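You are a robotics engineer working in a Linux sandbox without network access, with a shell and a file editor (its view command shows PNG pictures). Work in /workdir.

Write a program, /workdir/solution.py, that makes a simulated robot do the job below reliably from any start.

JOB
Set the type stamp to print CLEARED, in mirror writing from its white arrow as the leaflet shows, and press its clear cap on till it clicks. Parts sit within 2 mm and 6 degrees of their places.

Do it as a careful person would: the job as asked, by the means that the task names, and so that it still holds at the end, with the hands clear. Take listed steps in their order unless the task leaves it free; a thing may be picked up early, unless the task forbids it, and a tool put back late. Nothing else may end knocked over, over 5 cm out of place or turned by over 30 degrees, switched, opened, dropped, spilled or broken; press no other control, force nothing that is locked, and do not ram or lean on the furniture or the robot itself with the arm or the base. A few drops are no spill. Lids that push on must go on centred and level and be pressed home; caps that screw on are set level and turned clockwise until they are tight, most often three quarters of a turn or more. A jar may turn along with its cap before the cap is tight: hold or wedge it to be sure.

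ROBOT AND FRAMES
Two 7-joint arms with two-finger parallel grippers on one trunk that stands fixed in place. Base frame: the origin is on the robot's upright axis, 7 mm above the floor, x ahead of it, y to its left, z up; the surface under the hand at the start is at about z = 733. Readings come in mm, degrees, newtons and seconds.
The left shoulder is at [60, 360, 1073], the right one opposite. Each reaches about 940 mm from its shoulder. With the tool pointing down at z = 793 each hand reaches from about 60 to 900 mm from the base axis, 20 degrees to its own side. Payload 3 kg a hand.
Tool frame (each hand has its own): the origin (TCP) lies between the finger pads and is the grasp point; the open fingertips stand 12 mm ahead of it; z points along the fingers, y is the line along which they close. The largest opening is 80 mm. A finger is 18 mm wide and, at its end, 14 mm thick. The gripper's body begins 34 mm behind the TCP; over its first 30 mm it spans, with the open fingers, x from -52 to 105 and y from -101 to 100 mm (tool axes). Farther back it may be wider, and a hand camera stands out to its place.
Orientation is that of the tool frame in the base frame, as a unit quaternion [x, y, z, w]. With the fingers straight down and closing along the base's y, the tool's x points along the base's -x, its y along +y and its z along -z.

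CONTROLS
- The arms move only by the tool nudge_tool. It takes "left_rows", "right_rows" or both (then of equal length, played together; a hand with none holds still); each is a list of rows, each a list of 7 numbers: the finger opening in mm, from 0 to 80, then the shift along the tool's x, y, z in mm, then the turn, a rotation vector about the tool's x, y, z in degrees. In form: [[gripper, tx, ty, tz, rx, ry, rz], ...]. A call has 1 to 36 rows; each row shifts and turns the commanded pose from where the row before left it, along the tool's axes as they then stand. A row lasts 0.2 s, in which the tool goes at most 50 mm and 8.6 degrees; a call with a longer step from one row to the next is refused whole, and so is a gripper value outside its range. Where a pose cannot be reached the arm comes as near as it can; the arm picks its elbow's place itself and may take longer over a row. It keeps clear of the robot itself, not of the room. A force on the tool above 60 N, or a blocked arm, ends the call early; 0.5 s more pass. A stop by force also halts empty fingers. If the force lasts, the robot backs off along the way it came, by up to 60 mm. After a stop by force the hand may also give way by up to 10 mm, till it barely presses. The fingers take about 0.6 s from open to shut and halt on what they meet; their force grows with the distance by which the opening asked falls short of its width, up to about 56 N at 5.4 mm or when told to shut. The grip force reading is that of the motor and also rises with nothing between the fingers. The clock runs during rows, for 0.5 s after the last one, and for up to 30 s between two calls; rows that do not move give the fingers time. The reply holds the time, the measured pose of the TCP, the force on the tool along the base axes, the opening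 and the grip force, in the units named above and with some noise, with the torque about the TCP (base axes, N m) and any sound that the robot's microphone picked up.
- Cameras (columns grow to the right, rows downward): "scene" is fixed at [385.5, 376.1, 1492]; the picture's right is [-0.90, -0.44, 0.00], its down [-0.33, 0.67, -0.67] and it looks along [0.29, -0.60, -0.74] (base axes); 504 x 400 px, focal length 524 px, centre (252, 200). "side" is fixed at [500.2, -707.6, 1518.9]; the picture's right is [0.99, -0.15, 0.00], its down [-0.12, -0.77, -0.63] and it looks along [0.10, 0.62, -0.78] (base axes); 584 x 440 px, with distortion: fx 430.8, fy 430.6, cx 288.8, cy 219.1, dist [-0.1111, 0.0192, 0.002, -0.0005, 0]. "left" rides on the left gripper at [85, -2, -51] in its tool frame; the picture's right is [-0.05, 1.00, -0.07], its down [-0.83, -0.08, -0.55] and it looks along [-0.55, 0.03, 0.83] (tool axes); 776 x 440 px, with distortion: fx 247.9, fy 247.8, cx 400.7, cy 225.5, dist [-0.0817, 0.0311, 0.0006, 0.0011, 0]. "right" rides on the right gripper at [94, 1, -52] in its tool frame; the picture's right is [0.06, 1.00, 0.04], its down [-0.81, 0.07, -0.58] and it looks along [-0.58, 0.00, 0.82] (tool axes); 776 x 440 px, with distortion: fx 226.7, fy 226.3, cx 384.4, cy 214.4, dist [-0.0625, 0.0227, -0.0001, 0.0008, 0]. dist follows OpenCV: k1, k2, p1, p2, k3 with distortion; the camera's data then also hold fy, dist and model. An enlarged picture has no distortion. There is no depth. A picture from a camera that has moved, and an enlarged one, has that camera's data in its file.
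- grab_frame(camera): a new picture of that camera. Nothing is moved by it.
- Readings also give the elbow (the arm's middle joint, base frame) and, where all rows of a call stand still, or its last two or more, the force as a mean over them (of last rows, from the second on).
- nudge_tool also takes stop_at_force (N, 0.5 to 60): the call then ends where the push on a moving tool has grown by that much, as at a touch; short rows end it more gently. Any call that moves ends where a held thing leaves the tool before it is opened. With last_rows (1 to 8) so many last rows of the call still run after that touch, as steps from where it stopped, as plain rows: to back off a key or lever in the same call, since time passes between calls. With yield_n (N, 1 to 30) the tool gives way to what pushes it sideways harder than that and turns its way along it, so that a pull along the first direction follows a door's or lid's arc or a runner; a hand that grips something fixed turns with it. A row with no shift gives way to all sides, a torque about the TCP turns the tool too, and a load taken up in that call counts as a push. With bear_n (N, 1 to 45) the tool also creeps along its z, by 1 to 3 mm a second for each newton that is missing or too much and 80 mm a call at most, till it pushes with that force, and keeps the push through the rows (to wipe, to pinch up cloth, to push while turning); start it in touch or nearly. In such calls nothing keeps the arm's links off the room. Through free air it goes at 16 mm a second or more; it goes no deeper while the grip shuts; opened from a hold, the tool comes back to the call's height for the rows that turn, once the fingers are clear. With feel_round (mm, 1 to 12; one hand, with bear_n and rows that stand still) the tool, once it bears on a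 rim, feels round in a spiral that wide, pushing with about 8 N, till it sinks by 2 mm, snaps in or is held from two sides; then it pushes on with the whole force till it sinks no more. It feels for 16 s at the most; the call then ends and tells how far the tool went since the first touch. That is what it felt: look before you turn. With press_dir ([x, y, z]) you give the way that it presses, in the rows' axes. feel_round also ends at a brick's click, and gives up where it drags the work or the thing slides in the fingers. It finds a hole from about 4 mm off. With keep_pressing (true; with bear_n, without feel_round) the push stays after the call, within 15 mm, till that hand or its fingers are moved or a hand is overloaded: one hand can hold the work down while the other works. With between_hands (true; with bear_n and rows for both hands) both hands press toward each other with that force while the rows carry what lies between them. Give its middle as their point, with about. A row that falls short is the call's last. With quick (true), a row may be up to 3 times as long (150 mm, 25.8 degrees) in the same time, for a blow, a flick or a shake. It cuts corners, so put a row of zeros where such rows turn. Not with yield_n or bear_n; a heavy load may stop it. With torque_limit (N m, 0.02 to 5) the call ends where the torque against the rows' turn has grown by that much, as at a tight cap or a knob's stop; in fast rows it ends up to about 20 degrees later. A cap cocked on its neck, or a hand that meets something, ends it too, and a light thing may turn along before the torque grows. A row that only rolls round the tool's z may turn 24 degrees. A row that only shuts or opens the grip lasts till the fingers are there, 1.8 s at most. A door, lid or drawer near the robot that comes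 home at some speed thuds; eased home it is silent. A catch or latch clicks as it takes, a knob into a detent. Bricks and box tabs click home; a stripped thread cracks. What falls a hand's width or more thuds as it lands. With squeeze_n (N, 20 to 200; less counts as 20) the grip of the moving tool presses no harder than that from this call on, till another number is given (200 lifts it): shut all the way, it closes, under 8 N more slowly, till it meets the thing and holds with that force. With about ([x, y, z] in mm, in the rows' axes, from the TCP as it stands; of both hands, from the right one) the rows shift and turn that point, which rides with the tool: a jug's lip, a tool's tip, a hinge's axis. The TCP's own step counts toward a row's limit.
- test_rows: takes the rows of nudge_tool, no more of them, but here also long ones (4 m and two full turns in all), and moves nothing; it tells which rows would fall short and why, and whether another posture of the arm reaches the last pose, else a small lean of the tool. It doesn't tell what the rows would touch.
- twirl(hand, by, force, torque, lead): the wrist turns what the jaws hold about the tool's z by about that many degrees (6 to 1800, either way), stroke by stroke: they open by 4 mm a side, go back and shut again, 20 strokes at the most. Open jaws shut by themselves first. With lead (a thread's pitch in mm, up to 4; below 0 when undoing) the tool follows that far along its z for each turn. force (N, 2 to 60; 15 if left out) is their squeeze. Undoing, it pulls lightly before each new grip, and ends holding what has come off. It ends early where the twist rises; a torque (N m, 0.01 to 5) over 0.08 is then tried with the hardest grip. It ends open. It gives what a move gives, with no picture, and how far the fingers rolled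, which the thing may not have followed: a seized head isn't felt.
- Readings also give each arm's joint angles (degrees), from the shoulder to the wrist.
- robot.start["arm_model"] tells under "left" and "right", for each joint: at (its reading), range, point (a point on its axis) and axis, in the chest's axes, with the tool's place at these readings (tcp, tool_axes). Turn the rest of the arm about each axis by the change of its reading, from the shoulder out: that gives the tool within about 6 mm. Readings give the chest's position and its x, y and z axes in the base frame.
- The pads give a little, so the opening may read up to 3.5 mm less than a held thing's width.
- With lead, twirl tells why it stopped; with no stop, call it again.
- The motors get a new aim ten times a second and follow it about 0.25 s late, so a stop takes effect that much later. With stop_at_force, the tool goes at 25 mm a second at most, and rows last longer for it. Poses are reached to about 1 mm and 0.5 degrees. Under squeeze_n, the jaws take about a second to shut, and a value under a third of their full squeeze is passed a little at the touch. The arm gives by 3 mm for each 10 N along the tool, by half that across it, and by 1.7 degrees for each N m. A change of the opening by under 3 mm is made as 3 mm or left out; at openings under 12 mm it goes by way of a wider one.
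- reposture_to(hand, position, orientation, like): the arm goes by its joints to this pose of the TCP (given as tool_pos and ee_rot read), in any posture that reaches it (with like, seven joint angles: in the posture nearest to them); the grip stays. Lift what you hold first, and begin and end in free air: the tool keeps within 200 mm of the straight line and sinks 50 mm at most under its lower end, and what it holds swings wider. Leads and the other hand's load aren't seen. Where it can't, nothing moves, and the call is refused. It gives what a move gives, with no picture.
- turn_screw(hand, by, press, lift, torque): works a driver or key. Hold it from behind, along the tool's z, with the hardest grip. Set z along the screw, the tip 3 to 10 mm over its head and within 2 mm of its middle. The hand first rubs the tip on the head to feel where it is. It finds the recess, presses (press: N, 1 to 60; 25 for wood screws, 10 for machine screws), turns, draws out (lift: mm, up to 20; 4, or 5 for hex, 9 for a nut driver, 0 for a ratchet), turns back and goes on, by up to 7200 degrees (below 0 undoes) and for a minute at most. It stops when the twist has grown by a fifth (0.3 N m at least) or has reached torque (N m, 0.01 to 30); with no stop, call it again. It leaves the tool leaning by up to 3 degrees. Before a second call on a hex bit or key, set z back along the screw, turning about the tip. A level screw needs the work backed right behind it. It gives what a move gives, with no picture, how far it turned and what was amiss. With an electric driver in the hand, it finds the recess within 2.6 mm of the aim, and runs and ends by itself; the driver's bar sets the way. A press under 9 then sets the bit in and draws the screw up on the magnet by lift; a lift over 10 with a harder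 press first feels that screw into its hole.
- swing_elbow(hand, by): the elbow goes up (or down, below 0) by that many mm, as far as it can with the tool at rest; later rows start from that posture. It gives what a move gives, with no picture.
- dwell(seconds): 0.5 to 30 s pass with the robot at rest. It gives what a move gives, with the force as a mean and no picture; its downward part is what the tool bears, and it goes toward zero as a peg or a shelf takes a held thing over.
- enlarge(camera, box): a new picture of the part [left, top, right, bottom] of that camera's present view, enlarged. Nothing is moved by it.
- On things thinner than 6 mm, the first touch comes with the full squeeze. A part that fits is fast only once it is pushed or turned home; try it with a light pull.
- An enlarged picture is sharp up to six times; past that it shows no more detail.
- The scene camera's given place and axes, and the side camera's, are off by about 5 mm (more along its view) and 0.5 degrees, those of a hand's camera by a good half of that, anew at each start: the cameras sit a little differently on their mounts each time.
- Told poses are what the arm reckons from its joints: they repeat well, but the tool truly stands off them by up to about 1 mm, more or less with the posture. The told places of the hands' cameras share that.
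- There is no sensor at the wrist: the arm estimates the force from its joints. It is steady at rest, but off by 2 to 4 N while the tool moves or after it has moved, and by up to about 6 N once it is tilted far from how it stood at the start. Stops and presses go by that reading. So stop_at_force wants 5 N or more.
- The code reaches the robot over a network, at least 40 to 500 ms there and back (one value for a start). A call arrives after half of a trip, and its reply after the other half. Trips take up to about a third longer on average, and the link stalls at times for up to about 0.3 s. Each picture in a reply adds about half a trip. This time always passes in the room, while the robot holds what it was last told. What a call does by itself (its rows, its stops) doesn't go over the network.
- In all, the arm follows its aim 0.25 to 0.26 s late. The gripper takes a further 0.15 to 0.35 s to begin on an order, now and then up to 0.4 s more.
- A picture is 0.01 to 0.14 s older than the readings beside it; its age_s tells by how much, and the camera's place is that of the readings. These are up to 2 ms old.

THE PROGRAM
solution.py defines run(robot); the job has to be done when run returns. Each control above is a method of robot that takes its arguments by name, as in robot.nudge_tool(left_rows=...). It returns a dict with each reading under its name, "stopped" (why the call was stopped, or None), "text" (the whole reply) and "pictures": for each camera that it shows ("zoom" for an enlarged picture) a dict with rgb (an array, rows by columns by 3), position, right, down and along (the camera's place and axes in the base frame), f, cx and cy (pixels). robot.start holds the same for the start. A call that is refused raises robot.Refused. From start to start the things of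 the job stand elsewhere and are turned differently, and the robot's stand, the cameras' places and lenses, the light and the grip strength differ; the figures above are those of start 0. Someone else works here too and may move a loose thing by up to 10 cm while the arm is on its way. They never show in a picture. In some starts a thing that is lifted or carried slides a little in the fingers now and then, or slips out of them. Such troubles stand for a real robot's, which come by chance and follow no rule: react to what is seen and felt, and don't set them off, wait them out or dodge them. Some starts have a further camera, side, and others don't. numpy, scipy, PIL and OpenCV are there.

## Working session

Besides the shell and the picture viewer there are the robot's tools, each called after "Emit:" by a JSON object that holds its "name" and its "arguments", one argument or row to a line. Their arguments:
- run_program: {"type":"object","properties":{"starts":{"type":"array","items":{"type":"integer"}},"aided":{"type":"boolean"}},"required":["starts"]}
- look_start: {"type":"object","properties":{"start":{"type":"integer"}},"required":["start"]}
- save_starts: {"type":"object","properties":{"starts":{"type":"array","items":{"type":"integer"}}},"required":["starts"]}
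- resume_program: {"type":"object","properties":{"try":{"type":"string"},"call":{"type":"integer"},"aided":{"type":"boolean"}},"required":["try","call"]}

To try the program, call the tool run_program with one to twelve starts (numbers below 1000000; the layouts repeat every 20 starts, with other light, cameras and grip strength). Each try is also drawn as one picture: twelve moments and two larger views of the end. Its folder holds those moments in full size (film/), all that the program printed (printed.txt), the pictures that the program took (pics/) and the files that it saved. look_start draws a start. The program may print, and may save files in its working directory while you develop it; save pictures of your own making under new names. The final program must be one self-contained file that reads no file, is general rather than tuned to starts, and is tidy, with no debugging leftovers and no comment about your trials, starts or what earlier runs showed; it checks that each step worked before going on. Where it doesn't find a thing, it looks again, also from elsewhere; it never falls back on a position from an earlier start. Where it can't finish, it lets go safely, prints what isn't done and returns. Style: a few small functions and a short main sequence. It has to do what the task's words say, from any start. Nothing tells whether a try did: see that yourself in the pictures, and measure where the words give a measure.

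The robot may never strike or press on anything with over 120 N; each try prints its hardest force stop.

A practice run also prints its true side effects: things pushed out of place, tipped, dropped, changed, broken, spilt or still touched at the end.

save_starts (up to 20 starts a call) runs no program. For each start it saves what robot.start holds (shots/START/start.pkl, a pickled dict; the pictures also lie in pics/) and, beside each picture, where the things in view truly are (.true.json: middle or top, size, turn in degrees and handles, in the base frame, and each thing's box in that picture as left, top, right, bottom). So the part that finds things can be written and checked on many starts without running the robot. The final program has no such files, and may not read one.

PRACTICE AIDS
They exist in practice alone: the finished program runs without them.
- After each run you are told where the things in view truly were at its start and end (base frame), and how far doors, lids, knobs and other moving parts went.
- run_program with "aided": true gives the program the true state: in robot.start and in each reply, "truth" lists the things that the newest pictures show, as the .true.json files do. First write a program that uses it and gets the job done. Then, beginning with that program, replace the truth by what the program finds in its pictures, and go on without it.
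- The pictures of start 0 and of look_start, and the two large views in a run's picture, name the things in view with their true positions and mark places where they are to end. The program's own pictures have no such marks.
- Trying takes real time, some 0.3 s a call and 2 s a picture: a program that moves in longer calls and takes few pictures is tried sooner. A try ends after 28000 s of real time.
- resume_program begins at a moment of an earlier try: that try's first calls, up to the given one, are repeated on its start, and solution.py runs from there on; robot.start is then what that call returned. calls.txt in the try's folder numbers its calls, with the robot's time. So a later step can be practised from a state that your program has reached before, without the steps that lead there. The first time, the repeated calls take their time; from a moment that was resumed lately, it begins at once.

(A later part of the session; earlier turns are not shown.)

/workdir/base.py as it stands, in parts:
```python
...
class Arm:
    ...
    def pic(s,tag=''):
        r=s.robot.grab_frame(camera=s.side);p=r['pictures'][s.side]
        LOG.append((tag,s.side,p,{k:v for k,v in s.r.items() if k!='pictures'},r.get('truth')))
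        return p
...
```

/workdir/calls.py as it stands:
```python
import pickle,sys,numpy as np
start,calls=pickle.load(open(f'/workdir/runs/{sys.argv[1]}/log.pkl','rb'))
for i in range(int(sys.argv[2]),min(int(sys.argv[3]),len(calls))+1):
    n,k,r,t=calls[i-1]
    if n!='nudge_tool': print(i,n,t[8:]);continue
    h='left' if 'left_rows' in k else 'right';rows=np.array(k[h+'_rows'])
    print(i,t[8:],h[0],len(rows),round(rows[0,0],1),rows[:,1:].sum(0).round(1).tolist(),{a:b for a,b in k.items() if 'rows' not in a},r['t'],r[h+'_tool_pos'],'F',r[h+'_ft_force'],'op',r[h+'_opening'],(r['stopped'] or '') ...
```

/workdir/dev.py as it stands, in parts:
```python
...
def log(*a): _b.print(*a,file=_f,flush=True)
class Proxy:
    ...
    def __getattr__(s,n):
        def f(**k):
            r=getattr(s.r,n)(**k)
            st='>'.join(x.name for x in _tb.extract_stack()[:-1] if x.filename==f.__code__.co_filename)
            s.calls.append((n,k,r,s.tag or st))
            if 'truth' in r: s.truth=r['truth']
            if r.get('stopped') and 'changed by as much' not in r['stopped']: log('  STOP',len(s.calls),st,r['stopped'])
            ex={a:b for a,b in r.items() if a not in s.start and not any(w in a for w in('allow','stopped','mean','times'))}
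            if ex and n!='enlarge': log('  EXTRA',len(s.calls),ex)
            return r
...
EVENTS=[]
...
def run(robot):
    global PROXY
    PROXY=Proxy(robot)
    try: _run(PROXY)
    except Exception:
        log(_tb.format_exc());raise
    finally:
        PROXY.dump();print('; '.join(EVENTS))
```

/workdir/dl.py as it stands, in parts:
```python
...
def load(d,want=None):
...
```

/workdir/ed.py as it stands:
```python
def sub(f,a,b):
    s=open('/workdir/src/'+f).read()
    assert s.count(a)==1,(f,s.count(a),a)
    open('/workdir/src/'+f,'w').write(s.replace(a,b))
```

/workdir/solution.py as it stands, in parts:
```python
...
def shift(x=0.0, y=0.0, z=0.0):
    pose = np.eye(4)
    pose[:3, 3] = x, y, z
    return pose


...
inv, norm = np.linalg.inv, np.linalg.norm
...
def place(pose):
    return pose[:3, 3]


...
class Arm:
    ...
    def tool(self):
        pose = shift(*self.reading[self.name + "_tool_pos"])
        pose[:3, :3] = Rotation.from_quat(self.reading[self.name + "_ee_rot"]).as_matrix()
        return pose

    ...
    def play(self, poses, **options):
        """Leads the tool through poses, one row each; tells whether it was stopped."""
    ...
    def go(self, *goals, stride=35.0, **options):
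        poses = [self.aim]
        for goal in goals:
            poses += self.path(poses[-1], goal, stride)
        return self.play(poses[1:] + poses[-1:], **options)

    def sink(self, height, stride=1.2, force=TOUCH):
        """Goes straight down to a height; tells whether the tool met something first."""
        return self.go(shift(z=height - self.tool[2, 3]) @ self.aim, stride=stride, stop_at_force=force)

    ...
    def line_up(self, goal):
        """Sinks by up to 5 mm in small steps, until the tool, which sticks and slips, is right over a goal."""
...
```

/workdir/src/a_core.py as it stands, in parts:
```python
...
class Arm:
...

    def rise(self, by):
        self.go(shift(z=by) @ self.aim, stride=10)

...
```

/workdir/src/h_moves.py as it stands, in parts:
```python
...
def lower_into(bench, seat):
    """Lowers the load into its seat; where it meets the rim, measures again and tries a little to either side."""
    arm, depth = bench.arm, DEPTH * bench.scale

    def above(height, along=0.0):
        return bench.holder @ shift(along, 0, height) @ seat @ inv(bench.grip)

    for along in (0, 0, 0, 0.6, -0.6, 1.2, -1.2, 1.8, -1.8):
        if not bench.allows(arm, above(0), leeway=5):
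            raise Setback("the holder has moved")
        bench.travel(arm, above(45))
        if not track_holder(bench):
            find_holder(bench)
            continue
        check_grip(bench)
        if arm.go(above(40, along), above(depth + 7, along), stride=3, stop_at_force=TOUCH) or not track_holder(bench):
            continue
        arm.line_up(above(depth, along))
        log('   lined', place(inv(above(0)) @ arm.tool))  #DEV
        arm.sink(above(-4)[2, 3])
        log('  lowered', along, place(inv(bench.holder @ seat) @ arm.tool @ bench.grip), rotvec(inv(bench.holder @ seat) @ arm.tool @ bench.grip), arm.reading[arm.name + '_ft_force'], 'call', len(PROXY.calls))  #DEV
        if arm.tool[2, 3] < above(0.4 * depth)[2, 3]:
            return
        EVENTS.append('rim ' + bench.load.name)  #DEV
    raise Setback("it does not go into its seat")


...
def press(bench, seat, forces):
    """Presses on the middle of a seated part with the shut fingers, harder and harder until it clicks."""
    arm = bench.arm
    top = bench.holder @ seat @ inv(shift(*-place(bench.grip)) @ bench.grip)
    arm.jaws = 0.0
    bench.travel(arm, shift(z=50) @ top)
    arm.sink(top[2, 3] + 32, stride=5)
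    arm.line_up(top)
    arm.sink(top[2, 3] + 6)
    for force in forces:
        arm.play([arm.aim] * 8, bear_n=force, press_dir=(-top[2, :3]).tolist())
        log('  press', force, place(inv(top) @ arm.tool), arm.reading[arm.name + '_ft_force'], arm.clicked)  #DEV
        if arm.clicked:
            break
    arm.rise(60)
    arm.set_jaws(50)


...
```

Emit:
{"name": "run_program", "arguments": {
  "starts": [2,3,4,9,16,17],
  "aided": true
}}

```text
start 2: the program ran to its end; ended at 581 s after 342 calls; force stops 0; side effects: none; picture: runs/011_start2/film.png
truly, at the start (base frame, mm): stamp holder middle [717.0, -43.0, 755.0], turned 19.0 degrees; letter c block middle [632.0, 167.0, 756.0], turned 122.0 degrees; letter l block middle [712.0, 156.0, 756.0], turned -110.0 degrees; letter e block middle [716.0, 256.0, 756.0], turned 36.0 degrees; letter a block middle [625.0, 244.0, 756.0], turned -166.0 degrees; letter r block middle [676.0, 158.0, 756.0], turned -89.0 degrees; letter e block middle [614.0, 210.0, 756.0], turned 152.0 degrees; letter d block middle [651.0, 197.0, 756.0], turned -58.0 degrees; stamp cap middle [752.0, -234.0, 759.0], turned -99.0 degrees; letter p block middle [671.0, 234.0, 756.0], turned -86.0 degrees; letter b block middle [717.0, 190.0, 756.0], turned -92.0 degrees; type tray middle [672.0, 189.0, 746.0], turned -89.0 degrees; cap tray middle [755.0, -225.0, 746.0], turned -87.0 degrees; type stamp leaflet middle [940.0, 113.0, 873.0], turned -85.0 degrees
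truly, at the end (base frame, mm): stamp holder middle [716.0, -44.0, 755.0], turned 19.0 degrees; letter c block middle [762.0, -28.0, 771.0], turned 19.0 degrees; letter l block middle [747.0, -33.0, 771.0], turned 19.0 degrees; letter e block middle [731.0, -39.0, 771.0], turned 20.0 degrees; letter a block middle [716.0, -44.0, 771.0], turned 20.0 degrees; letter r block middle [701.0, -50.0, 771.0], turned 19.0 degrees; letter e block middle [686.0, -55.0, 771.0], turned 19.0 degrees; letter d block middle [670.0, -60.0, 771.0], turned 19.0 degrees; stamp cap middle [716.0, -44.0, 773.0], turned -161.0 degrees; letter p block middle [671.0, 234.0, 756.0], turned -86.0 degrees
rim L; rim E; rim D; rim D; rim D; rim D

start 3: the program ran to its end; ended at 437 s after 288 calls; force stops 0; side effects: none; picture: runs/011_start3/film.png
truly, at the start (base frame, mm): stamp holder middle [690.0, -55.0, 760.0], turned 157.0 degrees; letter c block middle [718.0, 180.0, 762.0], turned -176.0 degrees; letter l block middle [743.0, 119.0, 762.0], turned 69.0 degrees; letter e block middle [736.0, 221.0, 762.0], turned -34.0 degrees; letter a block middle [781.0, 81.0, 762.0], turned -45.0 degrees; letter r block middle [739.0, 152.0, 762.0], turned 105.0 degrees; letter e block middle [806.0, 190.0, 762.0], turned -35.0 degrees; letter d block middle [701.0, 131.0, 762.0], turned 38.0 degrees; stamp cap middle [634.0, -317.0, 764.0], turned 83.0 degrees; letter p block middle [764.0, 197.0, 762.0], turned -111.0 degrees; type tray middle [745.0, 155.0, 752.0], turned -114.0 degrees; letter b block middle [787.0, 137.0, 762.0], turned -117.0 degrees; type stamp leaflet middle [941.0, 30.0, 879.0], turned -103.0 degrees; cap tray middle [645.0, -309.0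, 751.0], turned -88.0 degrees
truly, at the end (base frame, mm): stamp holder middle [694.0, -57.0, 760.0], turned 157.0 degrees; letter c block middle [648.0, -38.0, 777.0], turned 156.0 degrees; letter l block middle [664.0, -45.0, 777.0], turned 157.0 degrees; letter e block middle [679.0, -51.0, 777.0], turned 157.0 degrees; letter a block middle [694.0, -57.0, 777.0], turned 157.0 degrees; letter r block middle [709.0, -64.0, 777.0], turned 156.0 degrees; letter e block middle [724.0, -70.0, 777.0], turned 156.0 degrees; letter d block middle [739.0, -77.0, 777.0], turned 157.0 degrees; stamp cap middle [694.0, -57.0, 779.0], turned 157.0 degrees; cap tray middle [645.0, -309.0, 751.0], turned -88.0 degrees
relay C; rim L; rim E; rim A; relay E

start 4: the program ran to its end; ended at 710 s after 486 calls; force stops 0; side effects: none; picture: runs/011_start4/film.png
truly, at the start (base frame, mm): stamp holder middle [750.0, 66.0, 756.0], turned 79.0 degrees; letter c block middle [666.0, 265.0, 758.0], turned 60.0 degrees; letter l block middle [704.0, 254.0, 758.0], turned 80.0 degrees; letter e block middle [664.0, 216.0, 758.0], turned -127.0 degrees; letter a block middle [620.0, 212.0, 758.0], turned -61.0 degrees; letter r block middle [663.0, 305.0, 758.0], turned 148.0 degrees; letter e block middle [608.0, 275.0, 758.0], turned -171.0 degrees; letter d block middle [629.0, 244.0, 758.0], turned 162.0 degrees; stamp cap middle [772.0, -176.0, 760.0], turned 100.0 degrees; letter p block middle [627.0, 305.0, 758.0], turned -56.0 degrees; letter b block middle [690.0, 290.0, 758.0], turned -62.0 degrees; type tray middle [651.0, 266.0, 747.0], turned -59.0 degrees; cap tray middle [771.0, -166.0, 746.0], turned -73.0 degrees
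truly, at the end (base frame, mm): stamp holder middle [753.0, 62.0, 756.0], turned 79.0 degrees; letter c block middle [763.0, 113.0, 774.0], turned 79.0 degrees; letter l block middle [760.0, 96.0, 774.0], turned 79.0 degrees; letter e block middle [757.0, 79.0, 774.0], turned 79.0 degrees; letter a block middle [753.0, 61.0, 774.0], turned 79.0 degrees; letter r block middle [750.0, 45.0, 774.0], turned 79.0 degrees; letter e block middle [747.0, 27.0, 774.0], turned 79.0 degrees; letter d block middle [743.0, 10.0, 774.0], turned 79.0 degrees; stamp cap middle [753.0, 62.0, 777.0], turned 79.0 degrees; letter p block middle [627.0, 305.0, 758.0], turned -56.0 degrees; type tray middle [651.0, 266.0, 747.0], turned -59.0 degrees; letter b block middle [690.0, 290.0, 758.0], turned -62.0 degrees
rim C; rim C; rim C; rim L; rim L; rim E; rim E; relay A; rim A; rim A; rim A; setting E: it is no longer where it was seen @277; rim E; rim D; rim D; rim D; rim D; rim D; rim D; rim D; rim D; rim D; setting D: it does not go into its seat @399; relay cap

start 9: the program ran to its end; ended at 691 s after 403 calls; force stops 0; side effects: none; picture: runs/011_start9/film.png
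truly, at the start (base frame, mm): stamp holder middle [717.0, -36.0, 747.0], turned -170.0 degrees; letter c block middle [635.0, 206.0, 748.0], turned -81.0 degrees; letter l block middle [688.0, 166.0, 748.0], turned 135.0 degrees; letter e block middle [574.0, 220.0, 748.0], turned -172.0 degrees; letter a block middle [601.0, 128.0, 748.0], turned -174.0 degrees; letter r block middle [606.0, 167.0, 748.0], turned 55.0 degrees; letter e block middle [672.0, 239.0, 748.0], turned 169.0 degrees; letter d block middle [637.0, 149.0, 748.0], turned 125.0 degrees; stamp cap middle [809.0, -237.0, 750.0], turned -46.0 degrees; letter p block middle [633.0, 242.0, 748.0], turned -73.0 degrees; letter b block middle [688.0, 209.0, 748.0], turned -79.0 degrees; type tray middle [644.0, 198.0, 737.0], turned -76.0 degrees; cap tray middle [809.0, -237.0, 737.0], turned -63.0 degrees; type stamp leaflet middle [927.0, 61.0, 865.0], turned -80.0 degrees
truly, at the end (base frame, mm): stamp holder middle [719.0, -36.0, 747.0], turned -170.0 degrees; letter c block middle [669.0, -46.0, 764.0], turned -170.0 degrees; letter l block middle [685.0, -42.0, 764.0], turned -170.0 degrees; letter e block middle [753.0, -30.0, 764.0], turned -170.0 degrees; letter a block middle [719.0, -37.0, 764.0], turned -170.0 degrees; letter r block middle [736.0, -33.0, 764.0], turned -170.0 degrees; letter e block middle [702.0, -39.0, 764.0], turned -170.0 degrees; letter d block middle [770.0, -27.0, 764.0], turned -170.0 degrees; stamp cap middle [719.0, -36.0, 767.0], turned 10.0 degrees; letter p block middle [633.0, 242.0, 748.0], turned -73.0 degrees
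rim C; rim C; rim C; rim L; rim L; rim L; relay E; rim E; relay R; rim R; rim R; rim R; rim R; rim R; rim E

start 16: the program ran to its end; ended at 539 s after 399 calls; force stops 0; side effects: none; picture: runs/011_start16/film.png
truly, at the start (base frame, mm): stamp holder middle [659.0, -49.0, 749.0], turned -145.0 degrees; letter c block middle [769.0, 120.0, 750.0], turned -26.0 degrees; letter l block middle [705.0, 236.0, 750.0], turned -48.0 degrees; letter e block middle [680.0, 120.0, 750.0], turned -23.0 degrees; letter a block middle [736.0, 156.0, 750.0], turned 116.0 degrees; letter r block middle [735.0, 113.0, 750.0], turned -158.0 degrees; letter e block middle [798.0, 189.0, 750.0], turned -147.0 degrees; letter d block middle [671.0, 182.0, 750.0], turned -46.0 degrees; stamp cap middle [659.0, -306.0, 753.0], turned 84.0 degrees; cap tray middle [659.0, -306.0, 739.0], turned -104.0 degrees; letter p block middle [745.0, 209.0, 750.0], turned -103.0 degrees; type tray middle [733.0, 165.0, 739.0], turned -106.0 degrees; letter b block middle [776.0, 153.0, 750.0], turned -109.0 degrees; type stamp leaflet middle [884.0, -104.0, 866.0], turned -104.0 degrees
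truly, at the end (base frame, mm): stamp holder middle [658.0, -50.0, 749.0], turned -145.0 degrees; letter c block middle [614.0, -82.0, 768.0], turned -144.0 degrees; letter l block middle [628.0, -71.0, 768.0], turned -145.0 degrees; letter e block middle [643.0, -61.0, 768.0], turned -145.0 degrees; letter a block middle [658.0, -51.0, 768.0], turned -145.0 degrees; letter r block middle [673.0, -40.0, 768.0], turned -145.0 degrees; letter e block middle [688.0, -29.0, 768.0], turned -145.0 degrees; letter d block middle [703.0, -19.0, 768.0], turned -145.0 degrees; stamp cap middle [658.0, -50.0, 770.0], turned -145.0 degrees; cap tray middle [659.0, -306.0, 739.0], turned -104.0 degrees
relay C; rim E; rim R; rim R; rim R; rim R; rim R; relay E; rim E; rim E; rim E; rim D; rim D; relay cap

start 17: the program ran to its end; ended at 467 s after 326 calls; force stops 0; side effects: none; picture: runs/011_start17/film.png
truly, at the start (base frame, mm): stamp holder middle [601.0, -17.0, 763.0], turned 36.0 degrees; letter c block middle [655.0, 259.0, 765.0], turned -161.0 degrees; letter l block middle [566.0, 237.0, 765.0], turned -93.0 degrees; letter e block middle [650.0, 197.0, 765.0], turned -88.0 degrees; letter a block middle [574.0, 182.0, 765.0], turned 124.0 degrees; letter r block middle [540.0, 208.0, 765.0], turned -91.0 degrees; letter e block middle [598.0, 237.0, 765.0], turned -88.0 degrees; letter d block middle [611.0, 197.0, 765.0], turned 102.0 degrees; stamp cap middle [652.0, -221.0, 767.0], turned 95.0 degrees; letter p block middle [599.0, 269.0, 765.0], turned -77.0 degrees; type tray middle [608.0, 218.0, 754.0], turned -80.0 degrees; letter b block middle [659.0, 227.0, 765.0], turned -83.0 degrees; cap tray middle [672.0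, -220.0, 754.0], turned -82.0 degrees
truly, at the end (base frame, mm): stamp holder middle [602.0, -17.0, 763.0], turned 35.0 degrees; letter c block middle [643.0, 12.0, 781.0], turned 36.0 degrees; letter l block middle [630.0, 2.0, 781.0], turned 35.0 degrees; letter e block middle [574.0, -37.0, 781.0], turned 35.0 degrees; letter a block middle [602.0, -17.0, 781.0], turned 35.0 degrees; letter r block middle [588.0, -27.0, 781.0], turned 35.0 degrees; letter e block middle [616.0, -7.0, 781.0], turned 35.0 degrees; letter d block middle [560.0, -47.0, 781.0], turned 35.0 degrees; stamp cap middle [602.0, -17.0, 783.0], turned 35.0 degrees; letter p block middle [599.0, 269.0, 765.0], turned -77.0 degrees; type tray middle [608.0, 218.0, 754.0], turned -80.0 degrees; letter b block middle [659.0, 227.0, 765.0], turned -83.0 degrees; cap tray middle [672.0, -220.0, 754.0], turned -82.0 degrees
relay C; relay L; setting A: it is no longer where it was seen @149; rim E; rim E; rim E; rim E; rim E
```

```bash
cd /workdir; cat > lo.sh <<'E'
#!/bin/bash
# compact insertion log
for r in "$@"; do echo "== $r"; grep -E "direct|relay|lined|lowered|SETB|press|seated cap|STOP|EXTRA" runs/$r/out.txt | sed -E 's/ +/ /g; s/\[ /[/g; s/ \]/]/g' | awk '/lined/{l=$2" "$3; next} /lowered/{print "   a="$2, l"] ->", $3,$4,$5, $6,$7,$8, $NF; next} {print}' | cut -c1-110; done
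E
chmod +x lo.sh; ./lo.sh 011_start4 011_start9
```

```text
== 011_start4
 direct C left -1 lean 0 call 35
   a=0 [-0.05 0.2] -> [-0.33 -0.79 9.2] [0.01 0.28 0.26] 49
   a=0 [-0.58 0.33] -> [0.9 -0.65 7.92] [0.01 0.26 -0.23] 60
   a=0 [-0.13 0.37] -> [1.1 -0.26 7.87] [0.01 0.24 -0.06] 71
   a=0.6 [-0.31 -0.13] -> [0.95 -0.12 -0.41] [0.02 0.22 -0.09] 82
 direct L left -1 lean 0 call 86
   a=0 [0.05 0.1] -> [0.77 -0.54 7.69] [0.05 0.3 0.27] 103
   a=0 [0.07 -0.07] -> [0.57 -0.26 7.81] [0.1 -0.19 -0.3] 110
   a=0 [-0.09 0.13] -> [-0.52 -0.42 -0.59] [-0.14 -0.3 -0.22] 117
 direct E left -1 lean 0 call 121
   a=0 [0.95 -0.24] -> [-0.35 -0.43 8.36] [-0.11 0.1 -0.13] 140
   a=0 [0.69 -0.42] -> [-0.04 -0.82 8.23] [-0.42 0.05 -0.09] 151
   a=0 [0.16 0.14] -> [0.21 -0.31 0.49] [-0.09 -0.26 -0.03] 162
 relay A left lean 0 [617.49 -61.97 765.31] -59.99999999999999
 direct A left -1 lean 0 call 187
   a=0 [0.37 0.12] -> [0.46 0.07 7.91] [-0.17 -0.18 -0.12] 205
   a=0 [-0.15 0.11] -> [0.54 -0.85 8.55] [0.03 0.09 -0.16] 212
   a=0 [-0.04 -0.01] -> [0.39 -0.26 7.47] [0.01 0.09 -0.04] 218
   a=0.6 [-0.14 -0.12] -> [0.42 0.02 0.34] [-0.04 -0.31 0.11] 224
 direct R left 1 lean 0 call 228
   a=0 [-0.58 -0.34] -> [-0.4 -0.35 -0.43] [-0.01 -0.02 -0.17] 251
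 direct E left -1 lean 0 call 275
SETBACK setting E: it is no longer where it was seen call 277
 direct E left -1 lean 0 call 283
   a=0 [0.15 -0.07] -> [-0.31 -0.34 8.4] [-0.32 0.15 -0.24] 305
   a=0 [0.25 -0.11] -> [0.23 -0.44 -0.33] [0.14 0.34 0.25] 311
 direct D left -1 lean 0 call 315
   a=0 [0.2 0.24] -> [-0.14 -0.76 7.97] [0.14 -0.16 0.35] 330
   a=0 [0.38 -0.43] -> [0.51 -0.59 7.89] [-0.19 -0.22 -0.16] 341
   a=0 [0.14 0.03] -> [-0.43 -0.24 8.01] [0.1 -0.08 0.19] 349
   a=0.6 [-0.24 0.01] -> [0.04 -0.75 8.38] [0.09 -0.11 0.21] 358
   a=-0.6 [0.78 -0.11] -> [-0.87 -0.23 8.] [0.24 0.03 0.18] 365
   a=1.2 [-1.39 0.25] -> [1.25 0.28 7.22] [-0.21 0.37 0.22] 372
   a=-1.2 [1.52 -0.02] -> [-1. -0.66 8.26] [0.15 -0.12 -0.27] 381
   a=1.8 [-0.16 -0.05] -> [0.79 -0.27 7.76] [-0.18 -0.03 0.1] 392
   a=-1.8 [1.65 -0.11] -> [-2.38 -1. 8.55] [-0.01 -0.05 -0.33] 399
SETBACK setting D: it does not go into its seat call 399
 direct D left -1 lean 0 call 408
   a=0 [-0.06 0.08] -> [-0.1 0.05 -0.12] [-0.26 0.01 0.2] 428
 relay cap right lean 0 [594.09 1.47 769.86] 120.25754492889996
 direct cap left 1 lean 0 call 455
   a=0 [0.27 0.17] -> [-0.03 -0.79 1.14] [-0.23 0.17 0.01] 472
 seated cap 0.93 [0.06 0.46 -0.77] true [-0.2 0.2 1.4] -0 t0
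 EXTRA 481 {'heard': 'snap'}
 press 15 [0.38 0.53 -12.64] [-3.7, 1.8, 15.1] True
 seated cap 0.81 [0.02 0.2 -0.4] true [0.3 0.4 0.4] -0 t0
== 011_start9
 direct C left -1 lean 0 call 35
   a=0 [-0.11 0.22] -> [-0.12 0.57 7.84] [0. 0.04 -0.02] 53
   a=0 [0.22 0.19] -> [-0.39 0.34 7.93] [0.02 0.04 0.36] 63
   a=0 [-0.07 0.19] -> [-0.17 -0.17 7.55] [0.03 0.03 -0.15] 69
   a=0.6 [-0.86 -0.02] -> [0.7 0.11 0.15] [0.01 0.03 -0.11] 75
 direct L left 1 lean 0 call 79
   a=0 [-0.05 -0.17] -> [-0.31 0.53 7.52] [0.13 -0.04 0.14] 97
   a=0 [0.3 -0.17] -> [-0.26 0.08 8.2] [-0.03 0.22 0.05] 107
   a=0 [0.17 0.19] -> [-0.35 0.44 7.56] [0.06 -0.22 0.01] 114
   a=0.6 [0.78 0.25] -> [1.02 -0.37 0.53] [0.12 0.24 0.06] 120
 relay E left lean 0 [549.59 -68.38 755.86] 148.0
 direct E right -1 lean 0 call 142
   a=0 [-0.15 0.28] -> [-0.1 0.01 7.45] [-0.15 -0.2 0.01] 158
   a=0 [0.23 0.64] -> [-0.64 -0. -0.05] [-0.15 -0.11 -0.] 169
 direct A right -1 lean 0 call 189
   a=0 [-0.85 0.19] -> [-0.17 0.17 0.2] [0.22 -0.12 0.07] 209
 relay R right lean 0 [549.56 -68.27 755.86] 56.0
 direct R right -1 lean 0 call 228
   a=0 [0.13 0.28] -> [-0.17 -0.12 7.6] [0.17 -0.07 -0.11] 250
   a=0 [0.29 0.1] -> [-0.59 -0.16 9.55] [0.19 -0.08 -0.07] 258
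   a=0 [0.44 0.15] -> [-0.74 -0.01 8.26] [0.19 0.05 -0.03] 269
   a=0.6 [-0.35 -0.02] -> [-0.19 0.16 7.35] [-0.4 -0.02 -0.01] 280
   a=-0.6 [0.68 0.68] -> [-0.79 0.39 8.3] [-0.38 0.21 -0.13] 291
   a=1.2 [-1.02 0.09] -> [0.81 -0.28 -0.35] [0.04 -0.29 0.09] 297
 direct E right -1 lean 0 call 307
   a=0 [0.27 0.25] -> [-0.53 -0.11 8.82] [0.08 -0.07 -0.02] 331
   a=0 [0.07 0.16] -> [-0.29 -0.12 -0.06] [0.06 -0.08 0.06] 338
 direct D right -1 lean 10 call 342
   a=0 [2.74 0.34] -> [-0.66 0.3 0.27] [-0. -0.05 0.4] 356
 direct cap right -1 lean 10 call 366
   a=0 [1.8 -0.1] -> [-0.67 0.03 0.6] [-0.29 0.18 0.13] 389
 seated cap 1.00 [0.03 0.38 1.33] true [1. 1.1 1.4] 180 t0
 EXTRA 398 {'heard': 'snap'}
 press 15 [3.21 0.04 -13.06] [-1.2, -1.9, 13.8] True
 seated cap 0.93 [-0.07 -0.02 -0.13] true [0.3 -0.2 0.4] 180 t0
```

```bash
cd /workdir && python3 calls.py 011_start9 47 53 | cut -c1-220 && cat > e8.py <<'E'
def run(robot):
    A=Arm(robot,'left');A.jaws=0
    ref=A.tool
    for force in (7,20):
        for off in ((0,0),(.6,0),(-.6,0),(0,.6),(0,-.6),(1,0),(-1,0),(0,1),(0,-1),(1.4,0),(-1.4,0),(0,1.4),(0,-1.4)):
            G=ref@shift(*off)
            A.go(shift(z=ref[2,3]+22-A.tool[2,3])@A.aim,stride=5)
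            A.go(shift(z=16)@G,stride=3)
            A.line_up(G)
            a=place(inv(ref)@A.tool)
            A.play([shift(z=-k)@A.aim for k in np.linspace(0,-a[2]-10,6)[1:]])
            b=place(inv(ref)@A.tool)
            A.sink(ref[2,3]-6,force=force)
            log(force,off,a[:2],b[:2],place(inv(ref)@A.tool),A.reading['left_ft_force'],(A.reading['stopped'] or '')[:18])
E
cat src/*.py e8.py dev.py > solution.py
```

```text
47 enlarge achieve>set_letter>bring>pick>check_grip>look
48 achieve>set_letter>bring>lower_into>travel>go>play l 18 0.0 [-178.0, 147.1, -62.3, 0.0, -0.1, 88.2] {} 93.3 [668.2, -44.4, 823.4] F [0.5, 0.8, -0.6] op 17.5  []
49 enlarge achieve>set_letter>bring>lower_into>track_holder>look
50 enlarge achieve>set_letter>bring>lower_into>check_grip>look
51 achieve>set_letter>bring>lower_into>go>play l 11 0.0 [0.3, 0.8, 28.5, -0.0, 0.0, 0.0] {'stop_at_force': 7.0} 97.6 [668.7, -45.1, 794.7] F [0.9, 1.0, -1.3] op 17.5  []
52 enlarge achieve>set_letter>bring>lower_into>track_holder>look
53 achieve>set_letter>bring>lower_into>sink>go>play l 19 0.0 [-0.0, -0.0, 20.7, -0.0, 0.0, -0.0] {'stop_at_force': 7.0} 101.3 [669.0, -45.4, 785.8] F [1.4, 1.9, 1.1] op 17.5 row 11 (left hand): the force on the tool chan
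```

Emit:
{"name": "resume_program", "arguments": {
  "try": "011_start9",
  "call": 75
}}

```text
start 9: the program crashed; ended at 136 s after 0 calls; force stops 0; side effects: stamp type1 is still touched; picture: runs/012_start9/film.png
truly, at the start (base frame, mm): stamp holder middle [717.0, -36.0, 747.0], turned -170.0 degrees; letter c block middle [635.0, 206.0, 748.0], turned -81.0 degrees; letter l block middle [688.0, 166.0, 748.0], turned 135.0 degrees; letter e block middle [574.0, 220.0, 748.0], turned -172.0 degrees; letter a block middle [601.0, 128.0, 748.0], turned -174.0 degrees; letter r block middle [606.0, 167.0, 748.0], turned 55.0 degrees; letter e block middle [672.0, 239.0, 748.0], turned 169.0 degrees; letter d block middle [637.0, 149.0, 748.0], turned 125.0 degrees; stamp cap middle [809.0, -237.0, 750.0], turned -46.0 degrees; letter p block middle [633.0, 242.0, 748.0], turned -73.0 degrees; letter b block middle [688.0, 209.0, 748.0], turned -79.0 degrees; type tray middle [644.0, 198.0, 737.0], turned -76.0 degrees; cap tray middle [809.0, -237.0, 737.0], turned -63.0 degrees; type stamp leaflet middle [927.0, 61.0, 865.0], turned -80.0 degrees
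truly, at the end (base frame, mm): stamp holder middle [717.0, -37.0, 747.0], turned -170.0 degrees; letter c block middle [666.0, -46.0, 764.0], turned -170.0 degrees; letter l block middle [688.0, 166.0, 748.0], turned 135.0 degrees; letter e block middle [574.0, 220.0, 748.0], turned -172.0 degrees; letter a block middle [601.0, 128.0, 748.0], turned -174.0 degrees; letter r block middle [606.0, 167.0, 748.0], turned 55.0 degrees; letter e block middle [672.0, 239.0, 748.0], turned 169.0 degrees; letter d block middle [637.0, 149.0, 748.0], turned 125.0 degrees; stamp cap middle [809.0, -237.0, 750.0], turned -46.0 degrees; cap tray middle [809.0, -237.0, 737.0], turned -63.0 degrees; type tray middle [644.0, 198.0, 737.0], turned -76.0 degrees; letter b block middle [688.0, 209.0, 748.0], turned -79.0 degrees; type stamp leaflet middle [927.0, 61.0, 865.0], turned -80.0 degrees; letter p block middle [633.0, 242.0, 748.0], turned -73.0 degrees

Traceback (most recent call last):
  File "solution.py", line 1157, in run
    try: _run(PROXY)
         ~~~~^^^^^^^
  File "solution.py", line 1110, in run
    A=Arm(robot,'left');A.jaws=0
  File "solution.py", line 144, in __init__
    self.lens = View(robot.start["pictures"][name], self.tool, self.correction)
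                     ~~~~~~~~~~~~~~~~~~~~~~~^^^^^^
KeyError: 'left'
```

```bash
cd /workdir && d=$(ls -td runs/* | head -1); echo $d; cat $d/out.txt
```

```text
runs/012_start9
Traceback (most recent call last):
  File "solution.py", line 1157, in run
    try: _run(PROXY)
         ~~~~^^^^^^^
  File "solution.py", line 1110, in run
    A=Arm(robot,'left');A.jaws=0
  File "solution.py", line 144, in __init__
    self.lens = View(robot.start["pictures"][name], self.tool, self.correction)
                     ~~~~~~~~~~~~~~~~~~~~~~~^^^^^^
KeyError: 'left'
```

```bash
cd /workdir && python3 - <<'E'
s=open('dev.py').read()
if 'grab_frame' not in s:
    s=s.replace("    PROXY=Proxy(robot)\n","""    PROXY=Proxy(robot)
    if 'left' not in PROXY.start.get('pictures',{}):
        PROXY.start=dict(PROXY.start,pictures={c:robot.grab_frame(camera=c)['pictures'][c] for c in ('left','right')})
        PROXY.start.setdefault('arm_model',{'left':{'point':[[60,360,0]]},'right':{'point':[[60,-360,0]]}})
""")
    open('dev.py','w').write(s)
E
cat src/*.py e8.py dev.py > solution.py
```

```text
(no output)
```

Emit:
{"name": "resume_program", "arguments": {
  "try": "011_start9",
  "call": 75
}}

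```text
start 9: the program ran to its end; ended at 435 s after 176 calls; force stops 0; side effects: stamp type1 is still touched; picture: runs/013_start9/film.png
truly, at the start (base frame, mm): stamp holder middle [717.0, -36.0, 747.0], turned -170.0 degrees; letter c block middle [635.0, 206.0, 748.0], turned -81.0 degrees; letter l block middle [688.0, 166.0, 748.0], turned 135.0 degrees; letter e block middle [574.0, 220.0, 748.0], turned -172.0 degrees; letter a block middle [601.0, 128.0, 748.0], turned -174.0 degrees; letter r block middle [606.0, 167.0, 748.0], turned 55.0 degrees; letter e block middle [672.0, 239.0, 748.0], turned 169.0 degrees; letter d block middle [637.0, 149.0, 748.0], turned 125.0 degrees; stamp cap middle [809.0, -237.0, 750.0], turned -46.0 degrees; letter p block middle [633.0, 242.0, 748.0], turned -73.0 degrees; letter b block middle [688.0, 209.0, 748.0], turned -79.0 degrees; type tray middle [644.0, 198.0, 737.0], turned -76.0 degrees; cap tray middle [809.0, -237.0, 737.0], turned -63.0 degrees; type stamp leaflet middle [927.0, 61.0, 865.0], turned -80.0 degrees
truly, at the end (base frame, mm): stamp holder middle [717.0, -37.0, 747.0], turned -171.0 degrees; letter c block middle [666.0, -45.0, 764.0], turned -170.0 degrees; letter l block middle [688.0, 166.0, 748.0], turned 135.0 degrees; letter e block middle [574.0, 220.0, 748.0], turned -172.0 degrees; letter a block middle [601.0, 128.0, 748.0], turned -174.0 degrees; letter r block middle [606.0, 167.0, 748.0], turned 55.0 degrees; letter e block middle [672.0, 239.0, 748.0], turned 169.0 degrees; letter d block middle [637.0, 149.0, 748.0], turned 125.0 degrees; stamp cap middle [809.0, -237.0, 750.0], turned -46.0 degrees; cap tray middle [809.0, -237.0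, 737.0], turned -63.0 degrees; type tray middle [644.0, 198.0, 737.0], turned -76.0 degrees; letter b block middle [688.0, 209.0, 748.0], turned -79.0 degrees; type stamp leaflet middle [927.0, 61.0, 865.0], turned -80.0 degrees; letter p block middle [633.0, 242.0, 748.0], turned -73.0 degrees
```

```bash
cd /workdir && d=$(ls -td runs/* | head -1); echo $d; cat $d/out.txt | sed -E 's/ +/ /g'
```

```text
runs/013_start9
7 (0, 0) [ 0.24 -0.06] [ 0.37 -0.24] [ 0.14 0.33 -0.2 ] [2.3, 1.1, 0.2] stopped in row 13 
7 (0.6, 0) [0. 0.1] [-0.11 0.18] [0.28 0.15 0.1 ] [0.8, 1.9, -0.1] stopped in row 14 
7 (-0.6, 0) [-0.45 -0.18] [-0.67 -0.12] [-0.4 0.54 -0. ] [0.7, 0.5, 1.5] stopped in row 12 
7 (0, 0.6) [0.3 0.76] [0.31 0.66] [ 0.55 1.01 -8.7 ] [1.5, 0.8, 0.1] stopped in row 5 (
7 (0, -0.6) [ 0.12 -0.49] [ 0.34 -0.65] [ 0.27 -0.87 -8.2 ] [2.4, 1.3, 0.5] stopped in row 5 (
7 (1, 0) [ 1.49 -0.24] [ 1.47 -0.15] [ 1.81 0.22 -9.1 ] [0.3, 1.0, 0.9] stopped in row 5 (
7 (-1, 0) [-0.94 0.85] [-0.91 0.65] [-0.44 0.83 -8. ] [1.3, 0.1, 0.7] stopped in row 5 (
7 (0, 1) [0.15 0.43] [0.17 0.84] [0.27 0.76 0.3 ] [1.7, 0.0, 0.2] stopped in row 13 
7 (0, -1) [-0.15 -1.25] [-0.24 -1.37] [ 0.18 -0.88 -9.1 ] [0.9, 0.7, 0.5] stopped in row 6 (
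7 (1.4, 0) [ 1.15 -0. ] [1.53 0.07] [ 2.23 0.7 -8.9 ] [2.3, 1.0, 0.6] stopped in row 6 (
7 (-1.4, 0) [-1.68 -0.1 ] [-1.51 0.03] [-0.68 0.49 -7.9 ] [0.7, 0.5, -1.7] stopped in row 6 (
7 (0, 1.4) [0.14 1.65] [-0. 1.83] [ 0.33 1.68 -8.7 ] [1.2, 0.5, 1.1] stopped in row 5 (
7 (0, -1.4) [-0.16 -1.25] [ 0.13 -1.2 ] [ 0.3 -0.46 -8.6 ] [1.3, 0.9, -0.6] stopped in row 6 (
20 (0, 0) [-0.1 0.18] [-0.33 0.85] [-0.34 0.85 -7.3 ] [1.3, 0.5, -0.7] stopped in row 13 
20 (0.6, 0) [0.23 0.55] [0.46 0.38] [0.87 0.26 0.7 ] [-2.7, 3.0, 11.4] 
20 (-0.6, 0) [-0.8 0.06] [-0.73 -0.34] [0.17 0.74 0.8 ] [0.3, 1.4, 11.0] 
20 (0, 0.6) [0.11 0.73] [0.26 0.35] [ 0.41 1.19 -6. ] [2.3, 0.3, -1.1] stopped in row 13 
20 (0, -0.6) [ 0.03 -0.61] [-0.05 -0.72] [ 0.89 -0.45 0.9 ] [-0.1, 3.1, 9.0] 
20 (1, 0) [ 0.89 -0.25] [ 1.17 -0.2 ] [ 1.78 0.32 -6.3 ] [0.6, 0.5, 0.4] stopped in row 12 
20 (-1, 0) [-0.86 -0.16] [-0.85 -0.25] [-0.37 0.44 -8.2 ] [0.7, 0.7, 1.6] stopped in row 14 
20 (0, 1) [0.05 1.02] [0.32 1.17] [ 0.9 1.28 -7.2 ] [1.1, 0.7, 0.4] stopped in row 12 
20 (0, -1) [-0.37 -1.19] [-0.2 -1.05] [ 0.54 -0.21 1.6 ] [-1.0, 2.9, 10.2] 
20 (1.4, 0) [1.49 0.36] [2.2 0.29] [ 1.94 1.16 -7.5 ] [1.5, 0.5, 1.0] stopped in row 14 
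20 (-1.4, 0) [-1.52 0.13] [-1.7 -0. ] [-1.24 0.79 -7.3 ] [1.6, 0.3, 0.7] stopped in row 14 
20 (0, 1.4) [-0.22 1.38] [-0.39 1.76] [ 1.22 2.35 -7.2 ] [1.2, 1.1, 0.1] stopped in row 14 
20 (0, -1.4) [ 0.04 -1.21] [-0.03 -1.43] [ 0.14 -0.79 1.8 ] [-0.7, 0.0, 6.5] 
```

```bash
cd /workdir && cat > e9.py <<'E'
def run(robot):
    A=Arm(robot,'left');A.jaws=0
    A.go(shift(z=3)@A.aim);ref=shift(z=-3)@A.tool
    for mode in ('helix','bear','feel'):
        for off in ((1,0),(-1,0),(0,1),(0,-1),(1,1),(-1,-1),(1.6,0),(-1.6,0),(0,1.6),(0,-1.6)):
            G=ref@shift(*off)
            A.go(shift(z=ref[2,3]+20-A.tool[2,3])@A.aim,shift(z=16)@G,stride=4)
            A.line_up(G)
            a=place(inv(ref)@A.tool)
            A.sink(ref[2,3]-4)
            z=place(inv(ref)@A.tool)[2];t=A.reading['t']
            if z<-3:
                if mode=='helix':
                    A.play([shift(1.3*np.cos(k),1.3*np.sin(k),-0.3*k-.6)@A.aim for k in range(13)]+[shift(z=-5)@A.aim],stop_at_force=12)
                elif mode=='bear':
                    A.play([shift(1.3*np.cos(k),1.3*np.sin(k))@A.aim for k in range(13)]+[A.aim],bear_n=4)
                else:
                    A.play([A.aim]*3,bear_n=8,feel_round=2.5)
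                st=(A.reading['stopped'] or '')[:150];A.sink(ref[2,3]-4)
            else: st='direct'
            e=place(inv(ref)@A.tool)
            log(mode,off,a[:2],'%.1f'%z,e,'%.0fs'%(A.reading['t']-t),st)
            if e[2]>-3:
                A.go(shift(z=ref[2,3]+3-A.tool[2,3])@A.aim);ref[:2,3]=A.tool[:2,3]
E
cat src/*.py e9.py dev.py > solution.py
```

```text
(no output)
```

Emit:
{"name": "resume_program", "arguments": {
  "try": "011_start9",
  "call": 75
}}

```text
start 9: the program ran to its end; ended at 549 s after 216 calls; force stops 0; side effects: stamp type1 is still touched; picture: runs/014_start9/film.png
truly, at the start (base frame, mm): stamp holder middle [717.0, -36.0, 747.0], turned -170.0 degrees; letter c block middle [635.0, 206.0, 748.0], turned -81.0 degrees; letter l block middle [688.0, 166.0, 748.0], turned 135.0 degrees; letter e block middle [574.0, 220.0, 748.0], turned -172.0 degrees; letter a block middle [601.0, 128.0, 748.0], turned -174.0 degrees; letter r block middle [606.0, 167.0, 748.0], turned 55.0 degrees; letter e block middle [672.0, 239.0, 748.0], turned 169.0 degrees; letter d block middle [637.0, 149.0, 748.0], turned 125.0 degrees; stamp cap middle [809.0, -237.0, 750.0], turned -46.0 degrees; letter p block middle [633.0, 242.0, 748.0], turned -73.0 degrees; letter b block middle [688.0, 209.0, 748.0], turned -79.0 degrees; type tray middle [644.0, 198.0, 737.0], turned -76.0 degrees; cap tray middle [809.0, -237.0, 737.0], turned -63.0 degrees; type stamp leaflet middle [927.0, 61.0, 865.0], turned -80.0 degrees
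truly, at the end (base frame, mm): stamp holder middle [720.0, -44.0, 747.0], turned -170.0 degrees; letter c block middle [669.0, -53.0, 764.0], turned -170.0 degrees; letter l block middle [688.0, 166.0, 748.0], turned 135.0 degrees; letter e block middle [574.0, 220.0, 748.0], turned -172.0 degrees; letter a block middle [601.0, 128.0, 748.0], turned -174.0 degrees; letter r block middle [606.0, 167.0, 748.0], turned 55.0 degrees; letter e block middle [672.0, 239.0, 748.0], turned 169.0 degrees; letter d block middle [637.0, 149.0, 748.0], turned 125.0 degrees; stamp cap middle [809.0, -237.0, 750.0], turned -46.0 degrees; cap tray middle [809.0, -237.0, 737.0], turned -63.0 degrees; type tray middle [644.0, 198.0, 737.0], turned -76.0 degrees; letter b block middle [688.0, 209.0, 748.0], turned -79.0 degrees; type stamp leaflet middle [927.0, 61.0, 865.0], turned -80.0 degrees; letter p block middle [633.0, 242.0, 748.0], turned -73.0 degrees
```

```bash
cd /workdir && d=$(ls -td runs/* | head -1); echo $d; cat $d/out.txt | sed -E 's/ +/ /g' | cut -c1-170
```

```text
runs/014_start9
helix (1, 0) [ 0.97 -0.13] -9.2 [0.91 0.57 0. ] 6s 
helix (-1, 0) [-0.84 -0.86] -0.1 [-0.96 0.24 -0.1 ] 0s direct
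helix (0, 1) [0.11 1.24] -9.1 [-0.2 1.69 0.2 ] 6s 
helix (0, -1) [ 0.12 -1.1 ] 0.2 [ 0.11 -1.2 0.2 ] 0s direct
helix (1, 1) [1.02 1.3 ] -9.0 [ 1.54 1.7 -9. ] 5s 
helix (-1, -1) [-0.43 -0.89] 0.2 [-0.46 -1.4 0.2 ] 0s direct
helix (1.6, 0) [ 1.77 -0.7 ] -8.7 [ 1.78 -0.29 0.1 ] 6s 
helix (-1.6, 0) [-1.5 0.54] -7.6 [-0.96 0.84 0.3 ] 6s 
helix (0, 1.6) [0.57 0.91] -7.9 [0.51 1.72 0.2 ] 6s 
helix (0, -1.6) [ 0.16 -1.3 ] 0.3 [ 0.31 -1.16 0.3 ] 0s direct
bear (1, 0) [0.84 0.04] -7.1 [1.26 0.33 0.3 ] 6s 
bear (-1, 0) [-1.33 0.17] 0.4 [-0.81 -0.04 0.4 ] 0s direct
bear (0, 1) [0.35 1.07] -7.8 [0.62 2.24 0.3 ] 6s 
bear (0, -1) [-0.36 -1.89] 0.3 [ 0.26 -1.48 0.3 ] 0s direct
bear (1, 1) [1.4 1.37] -8.3 [1.66 1.51 0.3 ] 6s 
bear (-1, -1) [-0.77 -1.26] -7.3 [-0.67 -0.22 0.3 ] 6s 
bear (1.6, 0) [ 1.59 -0.23] -8.7 [ 2.04 0.06 -8.9 ] 6s 
bear (-1.6, 0) [-0.94 0.24] 0.2 [-1.58 0.33 0.2 ] 0s direct
bear (0, 1.6) [0.19 1.35] -7.7 [0.75 2.06 0.4 ] 6s 
bear (0, -1.6) [ 0.16 -1.29] -8.7 [ 0.48 -0.42 0.4 ] 6s 
 STOP 154 run>run>play stopped in row 3 (left hand): it sank and bears again, or is held from two sides; the commanded pose is now the measured one
 EXTRA 154 {'the left tool went since the first touch': [0.2, 0.4, -8.2]}
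feel (1, 0) [ 0.86 -0.05] -8.1 [1.42 0.56 0.4 ] 5s stopped in row 3 (left hand): it sank and bears again, or is held from two sides; the commanded pose is now the measure
feel (-1, 0) [-1.19 -0.01] 0.6 [-0.2 0.57 0.6 ] 0s direct
 STOP 164 run>run>play stopped in row 3 (left hand): it sank and bears again, or is held from two sides; the commanded pose is now the measured one
 EXTRA 164 {'the left tool went since the first touch': [-1.1, -0.3, -8.0]}
feel (0, 1) [0.25 1.06] -7.7 [-0.2 1.69 0.6 ] 5s stopped in row 3 (left hand): it sank and bears again, or is held from two sides; the commanded pose is now the measured 
feel (0, -1) [-0.13 -1.35] 0.7 [ 0.31 -1.16 0.7 ] 0s direct
 STOP 177 run>run>play stopped in row 3 (left hand): it sank and bears again, or is held from two sides; the commanded pose is now the measured one
 EXTRA 177 {'the left tool went since the first touch': [-2.5, -1.5, -9.1]}
feel (1, 1) [1.64 1.2 ] -8.6 [-0.23 3.01 0.7 ] 6s stopped in row 3 (left hand): it sank and bears again, or is held from two sides; the commanded pose is now the measured
feel (-1, -1) [-1.31 -1.05] 0.4 [-1.02 -1.1 0.4 ] 0s direct
 STOP 193 run>run>play stopped in row 3 (left hand): it sank and bears again, or is held from two sides; the commanded pose is now the measured one
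 EXTRA 193 {'the left tool went since the first touch': [-2.3, 0.0, -9.2]}
feel (1.6, 0) [ 1.38 -0.16] -8.8 [ 0.23 -0.16 0.9 ] 7s stopped in row 3 (left hand): it sank and bears again, or is held from two sides; the commanded pose is now the mea
feel (-1.6, 0) [-1.39 -0.05] 0.8 [-0.61 -0.01 0.8 ] 0s direct
 STOP 207 run>run>play stopped in row 3 (left hand): it sank and bears again, or is held from two sides; the commanded pose is now the measured one
 EXTRA 207 {'the left tool went since the first touch': [-1.5, 0.2, -8.5]}
feel (0, 1.6) [-0.29 1.77] -7.8 [-0.61 1.72 0.7 ] 5s stopped in row 3 (left hand): it sank and bears again, or is held from two sides; the commanded pose is now the measu
 STOP 212 run>run>play stopped in row 3 (left hand): it sank and bears again, or is held from two sides; the commanded pose is now the measured one
 EXTRA 212 {'the left tool went since the first touch': [-0.8, 0.3, -8.3]}
feel (0, -1.6) [-0.06 -1.74] -7.5 [ 0.08 -1.61 0.8 ] 5s stopped in row 3 (left hand): it sank and bears again, or is held from two sides; the commanded pose is now the me
```

```bash
cd /workdir && python3 - <<'E'
from ed import sub
sub('h_moves.py','''    """Lowers the load into its seat; where it meets the rim, measures again and tries a little to either side."""''','''    """Lowers the load into its seat; where it meets the rim, it feels its way in with a light push."""''')
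sub('h_moves.py','(0, 0, 0, 0.6, -0.6, 1.2, -1.2, 1.8, -1.8)','(0, 0, 0, 1.2, -1.2)')
sub('h_moves.py','''        if arm.tool[2, 3] < above(0.4 * depth)[2, 3]:
            return
        EVENTS.append('rim ' + bench.load.name)  #DEV
''','''        if above(0.4 * depth)[2, 3] < arm.tool[2, 3] < above(depth + 3)[2, 3]:
            arm.bear(8, feel_round=2.5)
            log('  felt', place(inv(bench.holder @ seat) @ arm.tool @ bench.grip), arm.reading['stopped'][30:90]); EVENTS.append('f' + bench.load.name)  #DEV
        if arm.tool[2, 3] < above(0.4 * depth)[2, 3]:
            return
        EVENTS.append('rim ' + bench.load.name)  #DEV
''')
sub('h_moves.py','arm.play([arm.aim] * 8, bear_n=force, press_dir=(-top[2, :3]).tolist())','arm.bear(force)')
sub('a_core.py','''    def rise(self, by):''','''    def bear(self, force, **options):
        self.play([self.aim] * 8, bear_n=force, press_dir=(-self.aim[2, :3]).tolist(), **options)

    def rise(self, by):''')
s=open('dev.py').read()
s=s.replace("'changed by as much' not in r['stopped']","'changed by as much' not in r['stopped'] and 'feel_round' not in k").replace("('allow','stopped','mean','times')","('allow','stopped','mean','times','went')")
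open('dev.py','w').write(s)
E
sed -i 's/direct|relay/felt|direct|relay/' lo.sh; ./build.sh
```

```text
1156 solution.py
```

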